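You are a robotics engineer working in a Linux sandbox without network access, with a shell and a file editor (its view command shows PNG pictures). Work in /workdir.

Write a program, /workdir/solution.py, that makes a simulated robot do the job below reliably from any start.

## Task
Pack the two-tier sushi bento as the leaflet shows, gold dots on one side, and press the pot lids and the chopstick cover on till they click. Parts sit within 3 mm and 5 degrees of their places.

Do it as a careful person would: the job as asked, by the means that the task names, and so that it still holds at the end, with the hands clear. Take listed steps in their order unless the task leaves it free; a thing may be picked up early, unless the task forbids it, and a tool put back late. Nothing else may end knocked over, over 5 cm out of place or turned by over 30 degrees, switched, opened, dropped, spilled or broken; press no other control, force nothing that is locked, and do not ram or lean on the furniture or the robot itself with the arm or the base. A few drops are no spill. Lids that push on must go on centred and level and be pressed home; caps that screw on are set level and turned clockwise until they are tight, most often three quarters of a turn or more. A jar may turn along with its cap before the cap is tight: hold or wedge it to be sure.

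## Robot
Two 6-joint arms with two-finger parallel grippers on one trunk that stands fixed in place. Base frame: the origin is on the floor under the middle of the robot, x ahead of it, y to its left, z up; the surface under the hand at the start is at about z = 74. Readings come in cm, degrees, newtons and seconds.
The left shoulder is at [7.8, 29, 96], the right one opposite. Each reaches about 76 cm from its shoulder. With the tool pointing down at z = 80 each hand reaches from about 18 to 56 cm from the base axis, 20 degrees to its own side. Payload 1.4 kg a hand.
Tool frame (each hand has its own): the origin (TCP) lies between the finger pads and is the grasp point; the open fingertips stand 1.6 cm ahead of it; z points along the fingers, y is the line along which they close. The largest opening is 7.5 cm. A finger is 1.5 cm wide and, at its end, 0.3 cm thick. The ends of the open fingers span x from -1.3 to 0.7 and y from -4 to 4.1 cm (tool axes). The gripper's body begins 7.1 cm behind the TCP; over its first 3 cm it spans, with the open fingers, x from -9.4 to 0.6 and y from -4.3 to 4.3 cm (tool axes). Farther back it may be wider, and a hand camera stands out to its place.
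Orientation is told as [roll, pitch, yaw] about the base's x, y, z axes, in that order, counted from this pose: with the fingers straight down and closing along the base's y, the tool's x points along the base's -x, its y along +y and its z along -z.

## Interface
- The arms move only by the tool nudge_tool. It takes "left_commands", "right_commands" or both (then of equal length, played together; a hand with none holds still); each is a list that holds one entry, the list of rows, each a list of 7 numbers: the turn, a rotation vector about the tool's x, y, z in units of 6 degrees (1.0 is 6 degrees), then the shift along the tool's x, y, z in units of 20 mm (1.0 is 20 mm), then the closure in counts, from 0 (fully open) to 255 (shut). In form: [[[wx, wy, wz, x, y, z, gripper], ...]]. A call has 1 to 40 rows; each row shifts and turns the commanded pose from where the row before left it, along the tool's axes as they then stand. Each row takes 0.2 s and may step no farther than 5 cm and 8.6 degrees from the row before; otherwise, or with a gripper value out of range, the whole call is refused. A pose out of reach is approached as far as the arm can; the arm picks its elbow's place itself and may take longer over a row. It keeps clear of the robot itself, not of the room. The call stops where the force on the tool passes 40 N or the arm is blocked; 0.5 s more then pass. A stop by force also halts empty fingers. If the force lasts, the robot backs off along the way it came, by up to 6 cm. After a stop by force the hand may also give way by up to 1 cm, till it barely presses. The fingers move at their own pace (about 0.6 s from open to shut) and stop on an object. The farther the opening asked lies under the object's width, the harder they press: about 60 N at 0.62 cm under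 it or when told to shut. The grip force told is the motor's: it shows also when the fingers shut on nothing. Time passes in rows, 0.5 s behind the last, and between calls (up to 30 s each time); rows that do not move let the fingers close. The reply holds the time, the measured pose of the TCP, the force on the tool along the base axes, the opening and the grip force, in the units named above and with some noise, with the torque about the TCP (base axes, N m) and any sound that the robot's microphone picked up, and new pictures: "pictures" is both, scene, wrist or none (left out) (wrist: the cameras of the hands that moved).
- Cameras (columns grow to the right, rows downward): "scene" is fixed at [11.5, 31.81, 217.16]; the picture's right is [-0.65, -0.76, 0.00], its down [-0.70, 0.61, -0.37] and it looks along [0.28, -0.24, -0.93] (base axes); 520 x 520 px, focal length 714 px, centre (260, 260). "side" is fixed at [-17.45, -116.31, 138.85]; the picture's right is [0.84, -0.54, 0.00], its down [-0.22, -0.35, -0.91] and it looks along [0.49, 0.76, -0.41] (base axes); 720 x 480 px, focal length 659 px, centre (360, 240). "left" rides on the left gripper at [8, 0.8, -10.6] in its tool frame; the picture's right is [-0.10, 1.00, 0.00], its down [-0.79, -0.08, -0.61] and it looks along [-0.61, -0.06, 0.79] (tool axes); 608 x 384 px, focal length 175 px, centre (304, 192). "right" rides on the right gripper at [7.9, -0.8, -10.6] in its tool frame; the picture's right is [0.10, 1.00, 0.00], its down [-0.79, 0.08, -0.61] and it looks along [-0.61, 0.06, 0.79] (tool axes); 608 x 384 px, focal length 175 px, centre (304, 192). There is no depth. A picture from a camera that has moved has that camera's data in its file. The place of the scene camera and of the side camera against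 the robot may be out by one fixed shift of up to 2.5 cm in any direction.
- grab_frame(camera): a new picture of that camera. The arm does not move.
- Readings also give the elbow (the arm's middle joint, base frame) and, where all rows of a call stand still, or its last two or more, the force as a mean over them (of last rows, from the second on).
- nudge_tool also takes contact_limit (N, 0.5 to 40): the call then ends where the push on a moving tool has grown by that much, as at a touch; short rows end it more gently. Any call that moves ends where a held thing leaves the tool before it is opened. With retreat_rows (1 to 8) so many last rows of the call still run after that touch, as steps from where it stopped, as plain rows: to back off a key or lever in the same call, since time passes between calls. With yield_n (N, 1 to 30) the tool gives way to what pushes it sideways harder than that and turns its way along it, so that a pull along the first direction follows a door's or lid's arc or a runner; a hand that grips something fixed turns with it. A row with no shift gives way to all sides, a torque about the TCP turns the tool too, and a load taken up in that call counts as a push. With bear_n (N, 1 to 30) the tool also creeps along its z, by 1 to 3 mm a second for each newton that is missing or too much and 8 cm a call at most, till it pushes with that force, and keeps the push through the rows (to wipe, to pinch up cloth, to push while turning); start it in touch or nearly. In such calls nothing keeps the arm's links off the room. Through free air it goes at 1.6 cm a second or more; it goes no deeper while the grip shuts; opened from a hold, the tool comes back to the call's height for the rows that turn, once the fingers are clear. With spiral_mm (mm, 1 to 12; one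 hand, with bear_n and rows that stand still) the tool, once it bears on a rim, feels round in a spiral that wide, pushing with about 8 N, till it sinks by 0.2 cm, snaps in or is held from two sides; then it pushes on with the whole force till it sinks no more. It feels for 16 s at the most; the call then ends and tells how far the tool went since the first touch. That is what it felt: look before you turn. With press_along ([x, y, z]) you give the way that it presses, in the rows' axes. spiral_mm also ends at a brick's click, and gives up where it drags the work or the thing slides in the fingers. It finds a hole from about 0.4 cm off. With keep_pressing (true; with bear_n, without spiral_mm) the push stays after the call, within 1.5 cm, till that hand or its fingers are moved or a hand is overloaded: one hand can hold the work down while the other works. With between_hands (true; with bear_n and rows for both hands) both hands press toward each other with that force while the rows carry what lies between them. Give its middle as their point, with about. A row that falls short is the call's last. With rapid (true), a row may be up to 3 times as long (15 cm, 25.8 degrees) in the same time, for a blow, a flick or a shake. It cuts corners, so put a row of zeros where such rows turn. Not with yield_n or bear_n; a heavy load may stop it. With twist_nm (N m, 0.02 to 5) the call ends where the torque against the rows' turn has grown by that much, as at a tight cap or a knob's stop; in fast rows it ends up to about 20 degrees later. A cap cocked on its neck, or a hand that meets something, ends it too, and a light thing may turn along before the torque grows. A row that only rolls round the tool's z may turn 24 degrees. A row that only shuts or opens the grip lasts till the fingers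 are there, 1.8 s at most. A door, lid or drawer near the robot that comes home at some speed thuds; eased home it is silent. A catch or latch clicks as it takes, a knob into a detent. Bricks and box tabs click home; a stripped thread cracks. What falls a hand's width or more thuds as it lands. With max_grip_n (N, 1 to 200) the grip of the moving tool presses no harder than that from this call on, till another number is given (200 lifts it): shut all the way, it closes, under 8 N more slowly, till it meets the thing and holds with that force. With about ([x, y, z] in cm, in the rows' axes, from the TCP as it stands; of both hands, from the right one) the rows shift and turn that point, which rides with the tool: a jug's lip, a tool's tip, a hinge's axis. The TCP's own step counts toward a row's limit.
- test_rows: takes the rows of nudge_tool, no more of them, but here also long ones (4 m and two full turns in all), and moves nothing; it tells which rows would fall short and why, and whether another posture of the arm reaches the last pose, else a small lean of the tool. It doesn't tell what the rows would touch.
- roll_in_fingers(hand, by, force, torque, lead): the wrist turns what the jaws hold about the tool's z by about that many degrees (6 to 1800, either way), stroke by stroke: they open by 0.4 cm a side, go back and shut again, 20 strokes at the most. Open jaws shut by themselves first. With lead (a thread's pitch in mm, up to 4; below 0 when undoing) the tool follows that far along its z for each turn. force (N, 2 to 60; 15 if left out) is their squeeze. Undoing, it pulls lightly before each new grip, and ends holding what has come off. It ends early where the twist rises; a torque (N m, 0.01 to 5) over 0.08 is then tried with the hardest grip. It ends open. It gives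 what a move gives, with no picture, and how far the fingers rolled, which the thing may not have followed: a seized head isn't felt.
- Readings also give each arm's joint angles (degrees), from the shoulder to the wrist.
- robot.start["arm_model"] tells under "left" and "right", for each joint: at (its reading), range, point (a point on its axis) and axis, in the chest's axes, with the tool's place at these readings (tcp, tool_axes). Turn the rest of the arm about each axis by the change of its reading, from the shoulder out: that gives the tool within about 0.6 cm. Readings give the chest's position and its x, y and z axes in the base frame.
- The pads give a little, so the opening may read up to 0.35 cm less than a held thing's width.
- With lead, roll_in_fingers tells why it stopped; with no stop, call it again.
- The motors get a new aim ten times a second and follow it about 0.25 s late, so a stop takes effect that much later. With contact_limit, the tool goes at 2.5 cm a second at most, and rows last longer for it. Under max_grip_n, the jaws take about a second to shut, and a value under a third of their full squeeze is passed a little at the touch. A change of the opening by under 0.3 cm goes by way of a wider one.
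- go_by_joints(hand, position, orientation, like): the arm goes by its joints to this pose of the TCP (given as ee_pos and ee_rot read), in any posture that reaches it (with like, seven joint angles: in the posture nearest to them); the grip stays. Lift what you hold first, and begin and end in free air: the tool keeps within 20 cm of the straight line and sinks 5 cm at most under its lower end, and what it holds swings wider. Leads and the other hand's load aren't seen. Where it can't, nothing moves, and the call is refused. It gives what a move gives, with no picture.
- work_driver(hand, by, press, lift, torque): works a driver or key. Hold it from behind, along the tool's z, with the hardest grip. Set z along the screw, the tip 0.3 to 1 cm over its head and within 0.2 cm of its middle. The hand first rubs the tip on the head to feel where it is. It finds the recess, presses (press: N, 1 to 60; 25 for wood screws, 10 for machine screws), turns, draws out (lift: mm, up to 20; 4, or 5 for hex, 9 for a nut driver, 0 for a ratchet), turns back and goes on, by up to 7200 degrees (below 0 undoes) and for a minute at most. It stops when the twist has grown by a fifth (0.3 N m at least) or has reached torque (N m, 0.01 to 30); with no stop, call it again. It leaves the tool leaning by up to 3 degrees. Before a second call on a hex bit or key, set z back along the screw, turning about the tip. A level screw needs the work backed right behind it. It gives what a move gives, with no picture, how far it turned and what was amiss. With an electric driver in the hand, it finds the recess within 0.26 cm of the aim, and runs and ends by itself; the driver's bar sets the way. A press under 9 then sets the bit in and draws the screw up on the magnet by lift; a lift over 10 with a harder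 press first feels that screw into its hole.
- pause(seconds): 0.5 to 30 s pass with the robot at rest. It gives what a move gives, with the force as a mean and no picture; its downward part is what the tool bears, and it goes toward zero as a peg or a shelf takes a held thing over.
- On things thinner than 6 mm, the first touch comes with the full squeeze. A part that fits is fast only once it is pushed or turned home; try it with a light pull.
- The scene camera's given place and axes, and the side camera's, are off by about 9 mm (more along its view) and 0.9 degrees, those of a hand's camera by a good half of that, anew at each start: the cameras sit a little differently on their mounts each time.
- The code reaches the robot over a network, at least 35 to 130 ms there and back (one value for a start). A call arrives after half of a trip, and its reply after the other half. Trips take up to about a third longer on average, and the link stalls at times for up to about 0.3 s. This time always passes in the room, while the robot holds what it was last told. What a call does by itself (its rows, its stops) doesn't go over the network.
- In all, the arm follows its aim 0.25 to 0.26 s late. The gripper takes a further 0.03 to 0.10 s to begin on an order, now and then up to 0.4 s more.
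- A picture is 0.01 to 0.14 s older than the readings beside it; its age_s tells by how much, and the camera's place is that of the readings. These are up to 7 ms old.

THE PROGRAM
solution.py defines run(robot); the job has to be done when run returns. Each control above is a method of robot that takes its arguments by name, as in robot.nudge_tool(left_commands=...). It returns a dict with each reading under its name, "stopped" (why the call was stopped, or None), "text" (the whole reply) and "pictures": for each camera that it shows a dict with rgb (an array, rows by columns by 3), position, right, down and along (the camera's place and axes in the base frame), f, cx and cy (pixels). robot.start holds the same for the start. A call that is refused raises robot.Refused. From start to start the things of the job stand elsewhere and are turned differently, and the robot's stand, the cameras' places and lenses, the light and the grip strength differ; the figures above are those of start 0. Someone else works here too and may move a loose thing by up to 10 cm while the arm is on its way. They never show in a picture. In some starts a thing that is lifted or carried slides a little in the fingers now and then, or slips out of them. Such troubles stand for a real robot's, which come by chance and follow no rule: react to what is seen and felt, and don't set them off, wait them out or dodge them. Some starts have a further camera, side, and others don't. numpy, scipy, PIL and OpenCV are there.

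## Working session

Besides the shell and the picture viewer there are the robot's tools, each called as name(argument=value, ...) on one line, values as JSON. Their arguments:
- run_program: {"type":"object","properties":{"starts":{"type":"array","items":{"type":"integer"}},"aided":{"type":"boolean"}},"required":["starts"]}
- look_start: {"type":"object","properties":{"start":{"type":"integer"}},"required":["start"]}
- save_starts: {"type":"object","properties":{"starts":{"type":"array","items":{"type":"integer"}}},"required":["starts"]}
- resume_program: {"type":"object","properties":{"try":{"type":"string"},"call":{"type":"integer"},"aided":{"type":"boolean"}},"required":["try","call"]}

Start 0 reads:
clock: 0.0
left_ee_pos: [30.06, 14.52, 96.24]
left_ee_rot: [-0.4, 0.0, 0.0]
left_force: [-0.1, -0.2, 0.7]
left_moment: [0.0, -0.02, 0.0]
left_width: 7.5
left_gripper_force: 0.1
left_joint angles: [28.4, 11.2, 0.0, 96.2, 72.4, 89.7, 28.4]
left_elbow: [12.0, 26.6, 121.89]
right_ee_pos: [30.77, -12.73, 96.25]
right_ee_rot: [0.5, 0.0, 0.2]
right_force: [0.2, 0.3, 0.4]
right_moment: [-0.01, 0.0, -0.03]
right_width: 7.49
right_gripper_force: 0.0
right_joint angles: [30.4, 14.6, 0.0, 92.1, 73.1, 89.6, 30.3]
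right_elbow: [13.08, -25.58, 121.61]
chest position: [-0.02, 0.01, 96.0]
chest axes: [[1.0, 0.0, 0.0], [0.0, 1.0, 0.0], [0.0, 0.0, 1.0]]
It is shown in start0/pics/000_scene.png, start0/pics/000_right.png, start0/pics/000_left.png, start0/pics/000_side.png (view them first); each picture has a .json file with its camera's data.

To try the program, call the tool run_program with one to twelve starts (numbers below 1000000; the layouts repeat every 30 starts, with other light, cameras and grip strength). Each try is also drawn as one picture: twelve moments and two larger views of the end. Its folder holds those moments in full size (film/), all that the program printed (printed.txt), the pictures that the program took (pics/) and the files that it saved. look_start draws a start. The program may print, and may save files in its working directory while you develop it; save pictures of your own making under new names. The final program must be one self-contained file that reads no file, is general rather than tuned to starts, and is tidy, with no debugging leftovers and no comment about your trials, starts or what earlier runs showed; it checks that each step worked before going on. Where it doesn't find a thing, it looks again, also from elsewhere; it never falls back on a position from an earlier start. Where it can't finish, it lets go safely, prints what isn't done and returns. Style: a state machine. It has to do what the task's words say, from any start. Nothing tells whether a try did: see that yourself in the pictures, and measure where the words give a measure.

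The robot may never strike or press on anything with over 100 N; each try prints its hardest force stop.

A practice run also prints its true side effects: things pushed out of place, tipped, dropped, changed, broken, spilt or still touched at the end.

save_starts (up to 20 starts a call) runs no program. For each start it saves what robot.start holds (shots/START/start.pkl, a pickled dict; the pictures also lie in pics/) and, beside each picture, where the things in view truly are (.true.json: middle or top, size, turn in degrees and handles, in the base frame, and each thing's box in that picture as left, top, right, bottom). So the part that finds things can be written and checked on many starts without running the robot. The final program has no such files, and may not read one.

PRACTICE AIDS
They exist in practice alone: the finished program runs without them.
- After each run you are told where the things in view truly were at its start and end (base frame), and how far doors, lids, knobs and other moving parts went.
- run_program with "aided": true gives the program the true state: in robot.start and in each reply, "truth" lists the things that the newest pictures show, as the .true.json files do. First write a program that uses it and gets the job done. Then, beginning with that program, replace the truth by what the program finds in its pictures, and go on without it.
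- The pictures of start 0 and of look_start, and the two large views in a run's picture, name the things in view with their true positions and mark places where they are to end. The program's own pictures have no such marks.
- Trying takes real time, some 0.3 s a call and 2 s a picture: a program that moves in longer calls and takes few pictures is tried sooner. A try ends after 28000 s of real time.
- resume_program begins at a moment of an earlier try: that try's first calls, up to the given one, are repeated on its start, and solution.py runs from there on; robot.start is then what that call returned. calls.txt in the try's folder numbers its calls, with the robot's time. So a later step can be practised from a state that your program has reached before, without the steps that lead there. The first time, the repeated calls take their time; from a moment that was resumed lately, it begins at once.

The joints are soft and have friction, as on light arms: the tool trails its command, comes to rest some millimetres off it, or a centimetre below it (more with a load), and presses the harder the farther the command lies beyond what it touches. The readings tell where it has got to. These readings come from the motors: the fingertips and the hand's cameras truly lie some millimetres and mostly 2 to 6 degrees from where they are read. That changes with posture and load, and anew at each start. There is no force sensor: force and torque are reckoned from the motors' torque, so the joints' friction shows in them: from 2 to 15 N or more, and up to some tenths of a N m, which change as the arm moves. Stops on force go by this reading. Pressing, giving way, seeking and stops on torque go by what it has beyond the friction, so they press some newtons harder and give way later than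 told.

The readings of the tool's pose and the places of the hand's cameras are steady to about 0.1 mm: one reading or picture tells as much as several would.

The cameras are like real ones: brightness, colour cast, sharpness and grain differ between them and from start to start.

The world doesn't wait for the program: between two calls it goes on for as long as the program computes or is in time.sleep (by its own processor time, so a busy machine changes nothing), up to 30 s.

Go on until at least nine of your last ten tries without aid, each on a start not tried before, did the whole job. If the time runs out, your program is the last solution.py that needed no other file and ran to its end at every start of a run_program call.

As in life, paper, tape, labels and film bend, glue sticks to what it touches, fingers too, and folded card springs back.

```bash
cd /workdir && ls -laR . | head -50 && nproc && free -g && python3 -c "import numpy, scipy, cv2, PIL; print(numpy.__version__, scipy.__version__, cv2.__version__, PIL.__version__)"; for f in start0/pics/*.json; do echo $f; cat $f; echo; done
```

```text
.:
total 16
drwxr-xr-x  4 agent agent 4096 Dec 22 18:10 .
drwxr-xr-x 22 root  root  4096 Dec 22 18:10 ..
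drwxr-xr-x  2 agent agent 4096 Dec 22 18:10 pics
drwxr-xr-x  3 agent agent 4096 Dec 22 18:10 start0

./pics:
total 8
drwxr-xr-x 2 agent agent 4096 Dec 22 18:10 .
drwxr-xr-x 4 agent agent 4096 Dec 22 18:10 ..

./start0:
total 12
drwxr-xr-x 3 agent agent 4096 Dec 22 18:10 .
drwxr-xr-x 4 agent agent 4096 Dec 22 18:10 ..
drwxr-xr-x 2 agent agent 4096 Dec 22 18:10 pics

./start0/pics:
total 1472
drwxr-xr-x 2 agent agent   4096 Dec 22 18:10 .
drwxr-xr-x 3 agent agent   4096 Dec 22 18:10 ..
-rw-r--r-- 1 agent agent    196 Jan  1  1970 000_left.json
-rw-r--r-- 1 agent agent 329143 Jan  1  1970 000_left.png
-rw-r--r-- 1 agent agent    193 Jan  1  1970 000_right.json
-rw-r--r-- 1 agent agent 318618 Jan  1  1970 000_right.png
-rw-r--r-- 1 agent agent    195 Jan  1  1970 000_scene.json
-rw-r--r-- 1 agent agent 377932 Jan  1  1970 000_scene.png
-rw-r--r-- 1 agent agent    198 Jan  1  1970 000_side.json
-rw-r--r-- 1 agent agent 447946 Jan  1  1970 000_side.png
2
               total        used        free      shared  buff/cache   available
Mem:               3           0           3           0           0           3
Swap:              0           0           0
2.3.5 1.16.1 4.12.0 12.3.0
start0/pics/000_left.json
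{"position": [22.21, 15.31, 106.73], "right": [0.0986, 0.9951, -0.007], "down": [0.7876, -0.0737, 0.6118], "along": [0.6083, -0.0659, -0.791], "f": 175.1, "cx": 304.0, "cy": 192.0, "age_s": 0.022}
start0/pics/000_right.json
{"position": [22.84, -13.6, 106.94], "right": [-0.0992, 0.995, 0.008], "down": [0.7874, 0.0736, 0.6119], "along": [0.6083, 0.067, -0.7909], "f": 175.1, "cx": 304.0, "cy": 192.0, "age_s": 0.042}
start0/pics/000_scene.json
{"position": [11.5, 31.81, 217.16], "right": [-0.652, -0.7582, 0.0], "down": [-0.7049, 0.6062, -0.3683], "along": [0.2793, -0.2401, -0.9297], "f": 714.3, "cx": 260.0, "cy": 260.0, "age_s": 0.021}
start0/pics/000_side.json
{"position": [-17.45, -116.31, 138.85], "right": [0.8398, -0.543, 0.0], "down": [-0.2241, -0.3466, -0.9109], "along": [0.4946, 0.7649, -0.4127], "f": 659.4, "cx": 360.0, "cy": 240.0, "age_s": 0.018}
```

View /workdir/start0/pics/000_scene.png

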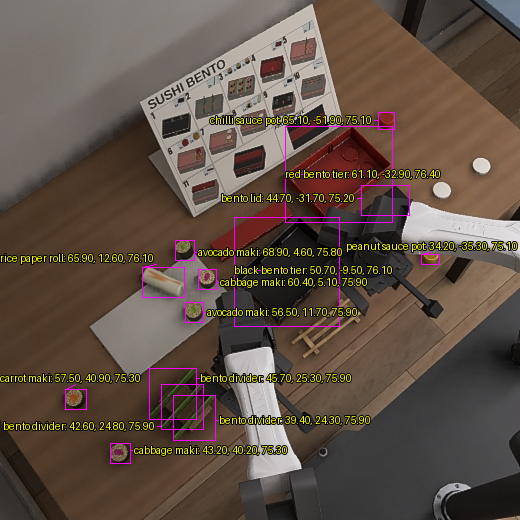

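View /workdir/start0/pics/000_right.png

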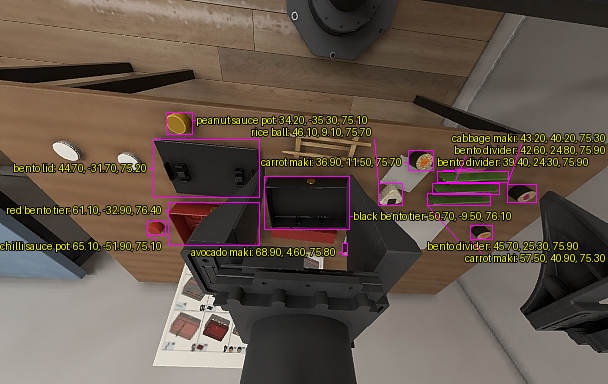

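View /workdir/start0/pics/000_left.png

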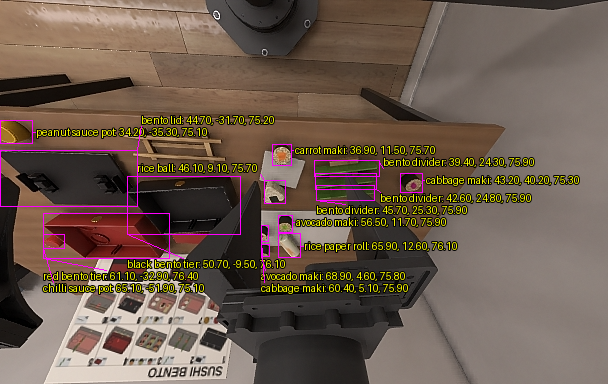

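View /workdir/start0/pics/000_side.png

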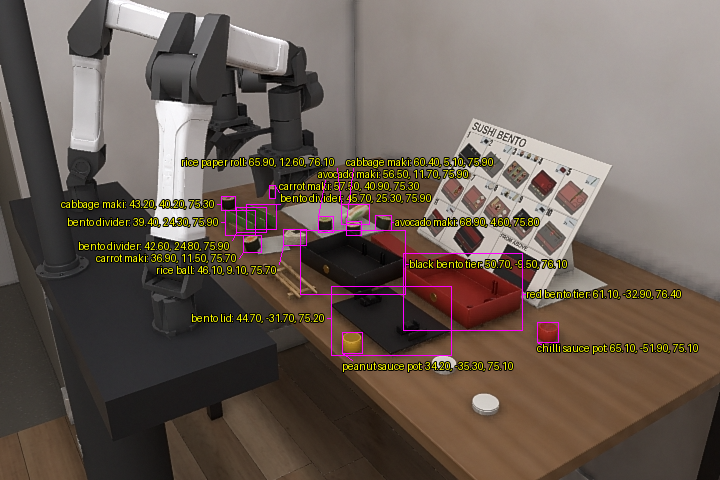

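save_starts(starts=[0,1,2,3,4,5,6,7,8,9,10,11,12,13,14,15,16,17,18,19])

```text
shots/0: start.pkl, pics/000_scene.true.json, pics/000_right.true.json, pics/000_left.true.json, pics/000_side.true.json
shots/1: start.pkl, pics/000_scene.true.json, pics/000_right.true.json, pics/000_left.true.json, pics/000_side.true.json
shots/2: start.pkl, pics/000_scene.true.json, pics/000_right.true.json, pics/000_left.true.json, pics/000_side.true.json
shots/3: start.pkl, pics/000_scene.true.json, pics/000_right.true.json, pics/000_left.true.json, pics/000_side.true.json
shots/4: start.pkl, pics/000_scene.true.json, pics/000_right.true.json, pics/000_left.true.json, pics/000_side.true.json
shots/5: start.pkl, pics/000_scene.true.json, pics/000_right.true.json, pics/000_left.true.json, pics/000_side.true.json
shots/6: start.pkl, pics/000_scene.true.json, pics/000_right.true.json, pics/000_left.true.json, pics/000_side.true.json
shots/7: start.pkl, pics/000_scene.true.json, pics/000_right.true.json, pics/000_left.true.json, pics/000_side.true.json
shots/8: start.pkl, pics/000_scene.true.json, pics/000_right.true.json, pics/000_left.true.json, pics/000_side.true.json
shots/9: start.pkl, pics/000_scene.true.json, pics/000_right.true.json, pics/000_left.true.json, pics/000_side.true.json
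shots/10: start.pkl, pics/000_scene.true.json, pics/000_right.true.json, pics/000_left.true.json, pics/000_side.true.json
shots/11: start.pkl, pics/000_scene.true.json, pics/000_right.true.json, pics/000_left.true.json, pics/000_side.true.json
shots/12: start.pkl, pics/000_scene.true.json, pics/000_right.true.json, pics/000_left.true.json, pics/000_side.true.json
shots/13: start.pkl, pics/000_scene.true.json, pics/000_right.true.json, pics/000_left.true.json, pics/000_side.true.json
shots/14: start.pkl, pics/000_scene.true.json, pics/000_right.true.json, pics/000_left.true.json, pics/000_side.true.json
shots/15: start.pkl, pics/000_scene.true.json, pics/000_right.true.json, pics/000_left.true.json, pics/000_side.true.json
shots/16: start.pkl, pics/000_scene.true.json, pics/000_right.true.json, pics/000_left.true.json, pics/000_side.true.json
shots/17: start.pkl, pics/000_scene.true.json, pics/000_right.true.json, pics/000_left.true.json, pics/000_side.true.json
shots/18: start.pkl, pics/000_scene.true.json, pics/000_right.true.json, pics/000_left.true.json, pics/000_side.true.json
shots/19: start.pkl, pics/000_scene.true.json, pics/000_right.true.json, pics/000_left.true.json, pics/000_side.true.json
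```

look_start(start=1)

```text
clock: 0.0
left_ee_pos: [28.55, 42.99, 96.06]
left_ee_rot: [0.5, 0.3, 0.1]
left_force: [0.1, 0.2, 0.5]
left_moment: [-0.01, 0.0, 0.01]
left_width: 7.47
left_gripper_force: 0.1
left_joint angles: [-25.4, 6.2, 0.0, 102.6, 71.4, 90.6, -25.3]
left_elbow: [10.36, 32.25, 122.28]
right_ee_pos: [23.39, -49.25, 99.78]
right_ee_rot: [-0.9, 0.1, -0.1]
right_force: [-0.3, -0.7, -0.2]
right_moment: [0.0, 0.01, 0.0]
right_width: 7.49
right_gripper_force: 0.2
right_joint angles: [-41.1, 3.6, 0.0, 96.9, 79.0, 90.7, -41.0]
right_elbow: [8.85, -32.33, 122.28]
chest position: [0.0, 0.01, 96.0]
chest axes: [[1.0, 0.0, 0.0], [0.0, 1.0, 0.0], [0.0, 0.0, 1.0]]
pictures: runs/002_start1/pics/000_scene.png, runs/002_start1/pics/000_right.png, runs/002_start1/pics/000_left.png, runs/002_start1/pics/000_side.png
```

```bash
cd /workdir && ls shots/0/pics && python3 -c "
import json,pickle
for c in ['scene','right','left','side']:
    d=json.load(open(f'shots/0/pics/000_{c}.true.json'))
    print(c)
    if isinstance(d,list):
        for t in d: print('  ',t)
    else: print(d)
s=pickle.load(open('shots/0/start.pkl','rb'))
for k,v in s.items():
    if k!='pictures': print(k,':',v)
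"
```

```text
000_left.json
000_left.png
000_left.true.json
000_right.json
000_right.png
000_right.true.json
000_scene.json
000_scene.png
000_scene.true.json
000_side.json
000_side.png
000_side.true.json
scene
{'time_s': 0.0, 'things': [{'name': 'black bento tier', 'centre': [50.7, -9.5, 76.1], 'size': [20.0, 13.5, 4.2], 'yaw': -85.0, 'tilt': 0, 'foot_top_z': [74.0, 78.2], 'box': [234, 217, 339, 326]}, {'name': 'red bento tier', 'centre': [61.1, -32.9, 76.4], 'size': [20.0, 13.5, 4.8], 'yaw': -90.0, 'tilt': 0, 'foot_top_z': [74.0, 78.8], 'box': [285, 126, 392, 222]}, {'name': 'bento divider', 'centre': [39.4, 24.3, 75.9], 'size': [12.5, 0.3, 3.1], 'yaw': -81.0, 'tilt': 0, 'foot_top_z': [74.4, 77.5], 'box': [173, 395, 215, 440]}, {'name': 'bento divider', 'centre': [42.6, 24.8, 75.9], 'size': [12.5, 0.3, 3.1], 'yaw': -81.0, 'tilt': 0, 'foot_top_z': [74.4, 77.5], 'box': [161, 384, 203, 429]}, {'name': 'bento divider', 'centre': [45.7, 25.3, 75.9], 'size': [12.5, 0.3, 3.1], 'yaw': -81.0, 'tilt': 0, 'foot_top_z': [74.4, 77.5], 'box': [149, 368, 196, 419]}, {'name': 'carrot maki', 'centre': [36.9, 11.5, 75.7], 'size': [3.6, 3.6, 2.6], 'yaw': 100.0, 'tilt': 13, 'foot_top_z': [73.9, 77.4]}, {'name': 'carrot maki', 'centre': [57.5, 40.9, 75.3], 'size': [3.6, 3.6, 2.6], 'yaw': 12.0, 'tilt': 0, 'foot_top_z': [74.0, 76.6], 'box': [65, 389, 86, 409]}, {'name': 'avocado maki', 'centre': [68.9, 4.6, 75.8], 'size': [3.6, 3.6, 2.6], 'yaw': -159.0, 'tilt': 17, 'foot_top_z': [73.9, 77.7], 'box': [175, 240, 194, 260]}, {'name': 'avocado maki', 'centre': [56.5, 11.7, 75.9], 'size': [3.6, 3.6, 2.6], 'yaw': 31.0, 'tilt': 0, 'foot_top_z': [74.6, 77.2], 'box': [185, 302, 203, 322]}, {'name': 'cabbage maki', 'centre': [60.4, 5.1, 75.9], 'size': [3.6, 3.6, 2.6], 'yaw': 78.0, 'tilt': 0, 'foot_top_z':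 [74.6, 77.2], 'box': [198, 269, 216, 289]}, {'name': 'cabbage maki', 'centre': [43.2, 40.2, 75.3], 'size': [3.6, 3.6, 2.6], 'yaw': 171.0, 'tilt': 0, 'foot_top_z': [74.0, 76.6], 'box': [110, 443, 130, 463]}, {'name': 'rice paper roll', 'centre': [65.9, 12.6, 76.1], 'size': [3.4, 9.0, 3.0], 'yaw': -65.0, 'tilt': 0, 'foot_top_z': [74.6, 77.6], 'box': [142, 267, 184, 297]}, {'name': 'rice ball', 'centre': [46.1, 9.1, 75.7], 'size': [5.0, 4.8, 2.6], 'yaw': 106.0, 'tilt': 7, 'foot_top_z': [74.0, 77.4]}, {'name': 'peanut sauce pot', 'centre': [34.2, -35.3, 75.1], 'size': [3.4, 3.4, 2.2], 'yaw': 86.0, 'tilt': 0, 'foot_top_z': [74.0, 76.2], 'box': [421, 254, 439, 264]}, {'name': 'chilli sauce pot', 'centre': [65.1, -51.9, 75.1], 'size': [3.4, 3.4, 2.2], 'yaw': -126.0, 'tilt': 0, 'foot_top_z': [74.0, 76.2], 'box': [378, 112, 394, 129]}, {'name': 'bento lid', 'centre': [44.7, -31.7, 75.2], 'size': [20.0, 13.5, 2.5], 'yaw': -90.0, 'tilt': 0, 'foot_top_z': [74.0, 76.5], 'box': [361, 185, 409, 215]}]}
right
{'time_s': 0.0, 'things': [{'name': 'black bento tier', 'centre': [50.7, -9.5, 76.1], 'size': [20.0, 13.5, 4.2], 'yaw': -85.0, 'tilt': 0, 'foot_top_z': [74.0, 78.2], 'box': [264, 176, 349, 229]}, {'name': 'red bento tier', 'centre': [61.1, -32.9, 76.4], 'size': [20.0, 13.5, 4.8], 'yaw': -90.0, 'tilt': 0, 'foot_top_z': [74.0, 78.8], 'box': [168, 202, 259, 245]}, {'name': 'bento divider', 'centre': [39.4, 24.3, 75.9], 'size': [12.5, 0.3, 3.1], 'yaw': -81.0, 'tilt': 0, 'foot_top_z': [74.4, 77.5], 'box': [437, 171, 508, 182]}, {'name': 'bento divider', 'centre': [42.6, 24.8, 75.9], 'size': [12.5, 0.3, 3.1], 'yaw': -81.0, 'tilt': 0, 'foot_top_z': [74.4, 77.5], 'box': [432, 183, 499, 194]}, {'name': 'bento divider', 'centre': [45.7, 25.3, 75.9], 'size': [12.5, 0.3, 3.1], 'yaw': -81.0, 'tilt':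 0, 'foot_top_z': [74.4, 77.5], 'box': [427, 193, 490, 205]}, {'name': 'carrot maki', 'centre': [36.9, 11.5, 75.7], 'size': [3.6, 3.6, 2.6], 'yaw': 100.0, 'tilt': 13, 'foot_top_z': [73.9, 77.4], 'box': [408, 150, 433, 170]}, {'name': 'carrot maki', 'centre': [57.5, 40.9, 75.3], 'size': [3.6, 3.6, 2.6], 'yaw': 12.0, 'tilt': 0, 'foot_top_z': [74.0, 76.6], 'box': [470, 225, 492, 239]}, {'name': 'avocado maki', 'centre': [68.9, 4.6, 75.8], 'size': [3.6, 3.6, 2.6], 'yaw': -159.0, 'tilt': 17, 'foot_top_z': [73.9, 77.7], 'box': [342, 243, 347, 255]}, {'name': 'avocado maki', 'centre': [56.5, 11.7, 75.9], 'size': [3.6, 3.6, 2.6], 'yaw': 31.0, 'tilt': 0, 'foot_top_z': [74.6, 77.2]}, {'name': 'cabbage maki', 'centre': [60.4, 5.1, 75.9], 'size': [3.6, 3.6, 2.6], 'yaw': 78.0, 'tilt': 0, 'foot_top_z': [74.6, 77.2]}, {'name': 'cabbage maki', 'centre': [43.2, 40.2, 75.3], 'size': [3.6, 3.6, 2.6], 'yaw': 171.0, 'tilt': 0, 'foot_top_z': [74.0, 76.6], 'box': [507, 184, 536, 202]}, {'name': 'rice paper roll', 'centre': [65.9, 12.6, 76.1], 'size': [3.4, 9.0, 3.0], 'yaw': -65.0, 'tilt': 0, 'foot_top_z': [74.6, 77.6]}, {'name': 'rice ball', 'centre': [46.1, 9.1, 75.7], 'size': [5.0, 4.8, 2.6], 'yaw': 106.0, 'tilt': 7, 'foot_top_z': [74.0, 77.4], 'box': [378, 183, 402, 205]}, {'name': 'peanut sauce pot', 'centre': [34.2, -35.3, 75.1], 'size': [3.4, 3.4, 2.2], 'yaw': 86.0, 'tilt': 0, 'foot_top_z': [74.0, 76.2], 'box': [166, 112, 192, 134]}, {'name': 'chilli sauce pot', 'centre': [65.1, -51.9, 75.1], 'size': [3.4, 3.4, 2.2], 'yaw': -126.0, 'tilt': 0, 'foot_top_z': [74.0, 76.2], 'box': [147, 221, 165, 235]}, {'name': 'bento lid', 'centre': [44.7, -31.7, 75.2], 'size': [20.0, 13.5, 2.5], 'yaw': -90.0, 'tilt': 0, 'foot_top_z': [74.0, 76.5], 'box': [153, 139, 259, 197]}]}
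left
{'time_s': 0.0, 'things': [{'name': 'black bento tier', 'centre': [50.7, -9.5, 76.1], 'size': [20.0, 13.5, 4.2], 'yaw': -85.0, 'tilt': 0, 'foot_top_z': [74.0, 78.2], 'box': [127, 176, 240, 234]}, {'name': 'red bento tier', 'centre': [61.1, -32.9, 76.4], 'size': [20.0, 13.5, 4.8], 'yaw': -90.0, 'tilt': 0, 'foot_top_z': [74.0, 78.8], 'box': [43, 213, 169, 258]}, {'name': 'bento divider', 'centre': [39.4, 24.3, 75.9], 'size': [12.5, 0.3, 3.1], 'yaw': -81.0, 'tilt': 0, 'foot_top_z': [74.4, 77.5], 'box': [314, 160, 379, 176]}, {'name': 'bento divider', 'centre': [42.6, 24.8, 75.9], 'size': [12.5, 0.3, 3.1], 'yaw': -81.0, 'tilt': 0, 'foot_top_z': [74.4, 77.5], 'box': [315, 173, 376, 189]}, {'name': 'bento divider', 'centre': [45.7, 25.3, 75.9], 'size': [12.5, 0.3, 3.1], 'yaw': -81.0, 'tilt': 0, 'foot_top_z': [74.4, 77.5], 'box': [316, 185, 374, 200]}, {'name': 'carrot maki', 'centre': [36.9, 11.5, 75.7], 'size': [3.6, 3.6, 2.6], 'yaw': 100.0, 'tilt': 13, 'foot_top_z': [73.9, 77.4], 'box': [272, 144, 291, 165]}, {'name': 'carrot maki', 'centre': [57.5, 40.9, 75.3], 'size': [3.6, 3.6, 2.6], 'yaw': 12.0, 'tilt': 0, 'foot_top_z': [74.0, 76.6]}, {'name': 'avocado maki', 'centre': [68.9, 4.6, 75.8], 'size': [3.6, 3.6, 2.6], 'yaw': -159.0, 'tilt': 17, 'foot_top_z': [73.9, 77.7], 'box': [261, 244, 269, 256]}, {'name': 'avocado maki', 'centre': [56.5, 11.7, 75.9], 'size': [3.6, 3.6, 2.6], 'yaw': 31.0, 'tilt': 0, 'foot_top_z': [74.6, 77.2], 'box': [278, 215, 292, 232]}, {'name': 'cabbage maki', 'centre': [60.4, 5.1, 75.9], 'size': [3.6, 3.6, 2.6], 'yaw': 78.0, 'tilt': 0, 'foot_top_z': [74.6, 77.2], 'box': [261, 225, 268, 241]}, {'name': 'cabbage maki', 'centre': [43.2, 40.2, 75.3], 'size': [3.6, 3.6, 2.6], 'yaw': 171.0, 'tilt': 0, 'foot_top_z': [74.0, 76.6], 'box': [400, 173, 422,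 192]}, {'name': 'rice paper roll', 'centre': [65.9, 12.6, 76.1], 'size': [3.4, 9.0, 3.0], 'yaw': -65.0, 'tilt': 0, 'foot_top_z': [74.6, 77.6], 'box': [278, 233, 300, 257]}, {'name': 'rice ball', 'centre': [46.1, 9.1, 75.7], 'size': [5.0, 4.8, 2.6], 'yaw': 106.0, 'tilt': 7, 'foot_top_z': [74.0, 77.4], 'box': [264, 180, 285, 203]}, {'name': 'peanut sauce pot', 'centre': [34.2, -35.3, 75.1], 'size': [3.4, 3.4, 2.2], 'yaw': 86.0, 'tilt': 0, 'foot_top_z': [74.0, 76.2], 'box': [0, 120, 32, 143]}, {'name': 'chilli sauce pot', 'centre': [65.1, -51.9, 75.1], 'size': [3.4, 3.4, 2.2], 'yaw': -126.0, 'tilt': 0, 'foot_top_z': [74.0, 76.2], 'box': [43, 234, 64, 248]}, {'name': 'bento lid', 'centre': [44.7, -31.7, 75.2], 'size': [20.0, 13.5, 2.5], 'yaw': -90.0, 'tilt': 0, 'foot_top_z': [74.0, 76.5], 'box': [0, 150, 137, 206]}]}
side
{'time_s': 0.0, 'things': [{'name': 'black bento tier', 'centre': [50.7, -9.5, 76.1], 'size': [20.0, 13.5, 4.2], 'yaw': -85.0, 'tilt': 0, 'foot_top_z': [74.0, 78.2], 'box': [300, 230, 405, 294]}, {'name': 'red bento tier', 'centre': [61.1, -32.9, 76.4], 'size': [20.0, 13.5, 4.8], 'yaw': -90.0, 'tilt': 0, 'foot_top_z': [74.0, 78.8], 'box': [403, 253, 522, 330]}, {'name': 'bento divider', 'centre': [39.4, 24.3, 75.9], 'size': [12.5, 0.3, 3.1], 'yaw': -81.0, 'tilt': 0, 'foot_top_z': [74.4, 77.5], 'box': [225, 210, 255, 235]}, {'name': 'bento divider', 'centre': [42.6, 24.8, 75.9], 'size': [12.5, 0.3, 3.1], 'yaw': -81.0, 'tilt': 0, 'foot_top_z': [74.4, 77.5], 'box': [236, 207, 266, 232]}, {'name': 'bento divider', 'centre': [45.7, 25.3, 75.9], 'size': [12.5, 0.3, 3.1], 'yaw': -81.0, 'tilt': 0, 'foot_top_z': [74.4, 77.5], 'box': [246, 204, 276, 229]}, {'name': 'carrot maki', 'centre': [36.9, 11.5, 75.7], 'size': [3.6, 3.6, 2.6], 'yaw': 100.0, 'tilt': 13, 'foot_top_z':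 [73.9, 77.4], 'box': [243, 235, 261, 252]}, {'name': 'carrot maki', 'centre': [57.5, 40.9, 75.3], 'size': [3.6, 3.6, 2.6], 'yaw': 12.0, 'tilt': 0, 'foot_top_z': [74.0, 76.6], 'box': [269, 185, 275, 198]}, {'name': 'avocado maki', 'centre': [68.9, 4.6, 75.8], 'size': [3.6, 3.6, 2.6], 'yaw': -159.0, 'tilt': 17, 'foot_top_z': [73.9, 77.7], 'box': [375, 215, 391, 230]}, {'name': 'avocado maki', 'centre': [56.5, 11.7, 75.9], 'size': [3.6, 3.6, 2.6], 'yaw': 31.0, 'tilt': 0, 'foot_top_z': [74.6, 77.2], 'box': [318, 216, 333, 232]}, {'name': 'cabbage maki', 'centre': [60.4, 5.1, 75.9], 'size': [3.6, 3.6, 2.6], 'yaw': 78.0, 'tilt': 0, 'foot_top_z': [74.6, 77.2], 'box': [346, 221, 361, 235]}, {'name': 'cabbage maki', 'centre': [43.2, 40.2, 75.3], 'size': [3.6, 3.6, 2.6], 'yaw': 171.0, 'tilt': 0, 'foot_top_z': [74.0, 76.6], 'box': [221, 196, 235, 210]}, {'name': 'rice paper roll', 'centre': [65.9, 12.6, 76.1], 'size': [3.4, 9.0, 3.0], 'yaw': -65.0, 'tilt': 0, 'foot_top_z': [74.6, 77.6], 'box': [341, 204, 369, 224]}, {'name': 'rice ball', 'centre': [46.1, 9.1, 75.7], 'size': [5.0, 4.8, 2.6], 'yaw': 106.0, 'tilt': 7, 'foot_top_z': [74.0, 77.4], 'box': [283, 229, 306, 245]}, {'name': 'peanut sauce pot', 'centre': [34.2, -35.3, 75.1], 'size': [3.4, 3.4, 2.2], 'yaw': 86.0, 'tilt': 0, 'foot_top_z': [74.0, 76.2], 'box': [342, 332, 362, 353]}, {'name': 'chilli sauce pot', 'centre': [65.1, -51.9, 75.1], 'size': [3.4, 3.4, 2.2], 'yaw': -126.0, 'tilt': 0, 'foot_top_z': [74.0, 76.2], 'box': [537, 322, 558, 342]}, {'name': 'bento lid', 'centre': [44.7, -31.7, 75.2], 'size': [20.0, 13.5, 2.5], 'yaw': -90.0, 'tilt': 0, 'foot_top_z': [74.0, 76.5], 'box': [331, 286, 451, 355]}]}
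stopped : None
text : clock: 0.0
left_ee_pos: [30.06, 14.52, 96.24]
left_ee_rot: [-0.4, 0.0, 0.0]
left_force: [-0.1, -0.2, 0.7]
left_moment: [0.0, -0.02, 0.0]
left_width: 7.5
left_gripper_force: 0.1
left_joint angles: [28.4, 11.2, 0.0, 96.2, 72.4, 89.7, 28.4]
left_elbow: [12.0, 26.6, 121.89]
right_ee_pos: [30.77, -12.73, 96.25]
right_ee_rot: [0.5, 0.0, 0.2]
right_force: [0.2, 0.3, 0.4]
right_moment: [-0.01, 0.0, -0.03]
right_width: 7.49
right_gripper_force: 0.0
right_joint angles: [30.4, 14.6, 0.0, 92.1, 73.1, 89.6, 30.3]
right_elbow: [13.08, -25.58, 121.61]
chest position: [-0.02, 0.01, 96.0]
chest axes: [[1.0, 0.0, 0.0], [0.0, 1.0, 0.0], [0.0, 0.0, 1.0]]
clock : 0.0
left_ee_pos : [30.06, 14.52, 96.24]
left_ee_rot : [-0.4, 0.0, 0.0]
left_force : [-0.1, -0.2, 0.7]
left_moment : [0.0, -0.02, 0.0]
left_width : 7.5
left_gripper_force : 0.1
left_joint angles : [28.4, 11.2, 0.0, 96.2, 72.4, 89.7, 28.4]
left_elbow : [12.0, 26.6, 121.89]
right_ee_pos : [30.77, -12.73, 96.25]
right_ee_rot : [0.5, 0.0, 0.2]
right_force : [0.2, 0.3, 0.4]
right_moment : [-0.01, 0.0, -0.03]
right_width : 7.49
right_gripper_force : 0.0
right_joint angles : [30.4, 14.6, 0.0, 92.1, 73.1, 89.6, 30.3]
right_elbow : [13.08, -25.58, 121.61]
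chest position : [-0.02, 0.01, 96.0]
chest axes : [[1.0, 0.0, 0.0], [0.0, 1.0, 0.0], [0.0, 0.0, 1.0]]
arm_model : {'left': {'at': [28.39, 11.25, 0.0, 96.2, 72.38, 89.65, 28.38], 'range': [[-148.0, 173.0], [-88.0, 118.0], [0.0, 0.0], [2.0, 175.0], [-88.0, 88.0], [2.0, 178.0], [-118.0, 118.0]], 'point': [[6.0, 30.0, -4.09], [7.76, 29.05, 0.0], [7.76, 29.05, 0.0], [12.29, 26.6, 25.89], [34.43, 14.63, 24.27], [37.93, 12.74, 16.89], [34.45, 14.6, 13.34]], 'axis': [[0.0, 0.0, -1.0], [0.4755, 0.8797, 0.0], [0.0, 0.0, 0.0], [0.4755, 0.8797, 0.0], [0.4755, 0.8797, 0.0], [0.8797, -0.4755, 0.003], [0.0002, 0.0068, 1.0]], 'slides': [False, False, False, False, False, False, False], 'tcp': [30.05, 14.51, 0.24], 'tool_axes': [[-1.0, 0.0003, 0.0002], [0.0003, 1.0, -0.0067], [-0.0002, -0.0068, -1.0]]}, 'right': {'at': [30.45, 14.56, 0.0, 92.13, 73.09, 89.58, 30.28], 'range': [[-148.0, 173.0], [-88.0, 118.0], [0.0, 0.0], [2.0, 175.0], [-88.0, 88.0], [2.0, 178.0], [-118.0, 118.0]], 'point': [[6.0, -30.0, -4.09], [7.72, -28.98, 0.0], [7.72, -28.98, 0.0], [13.44, -25.62, 25.55], [35.16, -12.86, 24.26], [38.59, -10.84, 16.88], [35.19, -12.81, 13.33]], 'axis': [[0.0, 0.0, 1.0], [-0.5067, 0.8621, 0.0], [0.0, 0.0, 0.0], [-0.5067, 0.8621, 0.0], [-0.5067, 0.8621, 0.0], [-0.8621, -0.5067, -0.0038], [-0.0004, 0.0082, -1.0]], 'slides': [False, False, False, False, False, False, False], 'tcp': [30.78, -12.72, 0.24], 'tool_axes': [[-1.0, -0.0029, 0.0004], [-0.0029, 1.0, 0.0082], [-0.0004, 0.0082, -1.0]]}}
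```

View /workdir/runs/002_start1/pics/000_scene.png

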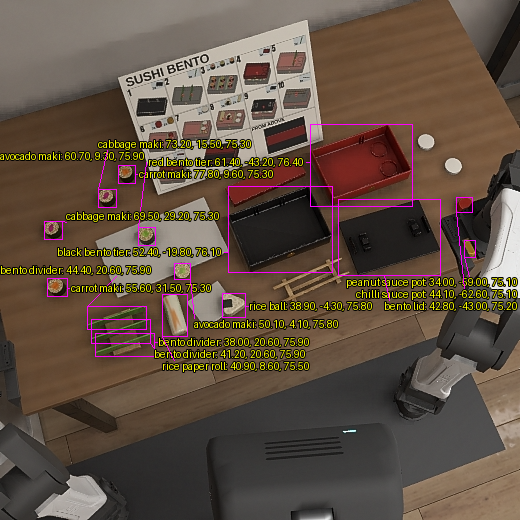

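View /workdir/runs/002_start1/pics/000_side.png

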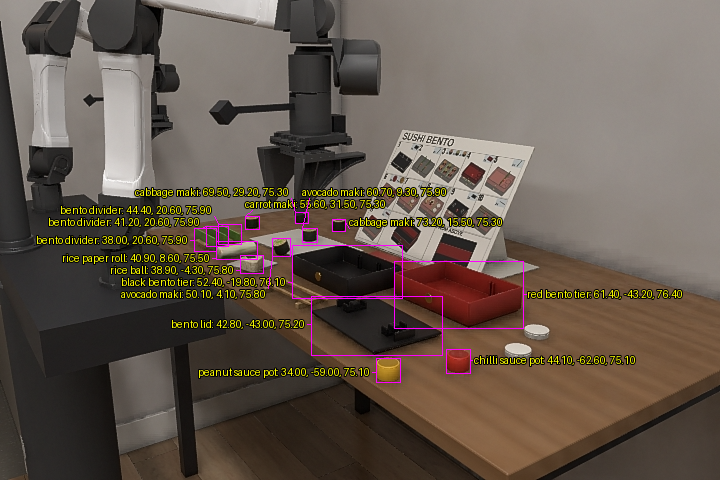

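```bash
cd /workdir && mkdir -p v && cat > util.py <<'EOF'
import pickle, json, numpy as np, cv2
from PIL import Image
def load(n):
    return pickle.load(open(f'/workdir/shots/{n}/start.pkl','rb'))
def truth(n):
    out={}
    import os
    for c in ['scene','right','left','side']:
        p=f'/workdir/shots/{n}/pics/000_{c}.true.json'
        if os.path.exists(p):
            return json.load(open(p))['things']
def save(name,img):
    Image.fromarray(np.clip(img,0,255).astype(np.uint8)).save('/workdir/v/'+name+'.png')
EOF
python3 -c "
from util import *
ims=[]
for n in range(20):
    s=load(n); im=s['pictures']['scene']['rgb']; print(n,im.shape,list(s['pictures']),s['pictures']['scene']['position'],s['pictures']['scene']['f'],s['left_ee_pos'],s['right_ee_pos'])
    ims.append(im)
for k in range(0,20,4):
    save(f'scenes{k}',np.vstack([np.hstack(ims[k:k+2]),np.hstack(ims[k+2:k+4])]))
im=ims[1][10:210,110:340]
save('leaf1',cv2.resize(im,None,fx=5,fy=5,interpolation=cv2.INTER_CUBIC))
"
```

```text
0 (520, 520, 3) ['scene', 'right', 'left', 'side'] [ 11.5   31.81 217.16] 714.3 [30.06, 14.52, 96.24] [30.77, -12.73, 96.25]
1 (520, 520, 3) ['scene', 'right', 'left', 'side'] [ -1.52   3.56 217.44] 662.8 [28.55, 42.99, 96.06] [23.39, -49.25, 99.78]
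2 (520, 520, 3) ['scene', 'right', 'left', 'side'] [ 10.92 -59.74 215.52] 651.5 [32.17, 8.58, 96.29] [28.04, -57.05, 96.18]
3 (520, 520, 3) ['scene', 'right', 'left', 'side'] [ 81.85 -42.34 219.25] 714.3 [26.88, 5.27, 96.27] [23.65, -49.36, 96.15]
4 (520, 520, 3) ['scene', 'right', 'left', 'side'] [ 15.33  13.48 187.2 ] 521.2 [26.99, 44.79, 100.38] [29.09, -16.14, 100.81]
5 (520, 520, 3) ['scene', 'right', 'left', 'side'] [ 18.66 -32.24 184.3 ] 450.3 [27.19, 3.21, 96.27] [31.84, -22.88, 96.23]
6 (520, 520, 3) ['scene', 'right', 'left', 'side'] [ 15.45 -40.72 187.04] 454.8 [28.92, 16.74, 100.89] [27.12, -45.05, 96.19]
7 (520, 520, 3) ['scene', 'right', 'left', 'side'] [ 67.63   1.78 179.18] 491.4 [31.67, 10.61, 96.23] [25.89, -46.3, 101.41]
8 (520, 520, 3) ['scene', 'right', 'left', 'side'] [  9.5  -30.9  219.93] 643.2 [37.38, 22.21, 96.21] [28.08, -44.0, 96.04]
9 (520, 520, 3) ['scene', 'right', 'left', 'side'] [ 75.61 -67.05 215.5 ] 615.3 [27.32, 0.87, 96.28] [28.72, -26.88, 96.18]
10 (520, 520, 3) ['scene', 'right', 'left', 'side'] [-15.28 -24.03 212.64] 615.4 [26.77, 5.29, 96.25] [21.61, -50.57, 102.81]
11 (520, 520, 3) ['scene', 'right', 'left', 'side'] [ 16.77  -7.68 184.7 ] 528.1 [30.81, 12.86, 96.23] [29.06, -16.48, 102.68]
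12 (520, 520, 3) ['scene', 'right', 'left', 'side'] [ 13.6  -22.56 185.26] 444.0 [32.04, 9.0, 96.26] [35.44, -23.88, 96.22]
13 (520, 520, 3) ['scene', 'right', 'left', 'side'] [ 23.54 -47.76 183.76] 458.9 [27.17, 1.94, 96.2] [19.87, -52.58, 96.18]
14 (520, 520, 3) ['scene', 'right', 'left', 'side'] [ 44.16 -25.74 189.85] 454.0 [32.11, 8.69, 96.37] [35.29, -27.38, 96.31]
15 (520, 520, 3) ['scene', 'right', 'left', 'side'] [ 25.57   5.11 191.32] 512.4 [28.01, 43.3, 96.01] [28.44, -17.51, 102.12]
16 (520, 520, 3) ['scene', 'right', 'left', 'side'] [  1.96 -27.55 220.93] 517.1 [27.88, 43.87, 99.44] [28.42, -17.53, 102.06]
17 (520, 520, 3) ['scene', 'right', 'left', 'side'] [ -1.35 -34.23 224.81] 526.0 [30.46, 38.72, 95.99] [19.81, -52.2, 100.75]
18 (520, 520, 3) ['scene', 'right', 'left', 'side'] [ 28.18 -16.25 188.87] 461.8 [29.78, 14.98, 102.14] [25.76, -46.51, 102.17]
19 (520, 520, 3) ['scene', 'right', 'left', 'side'] [-11.46 -22.99 214.67] 619.7 [32.1, 9.51, 96.18] [22.4, -50.17, 100.65]
```

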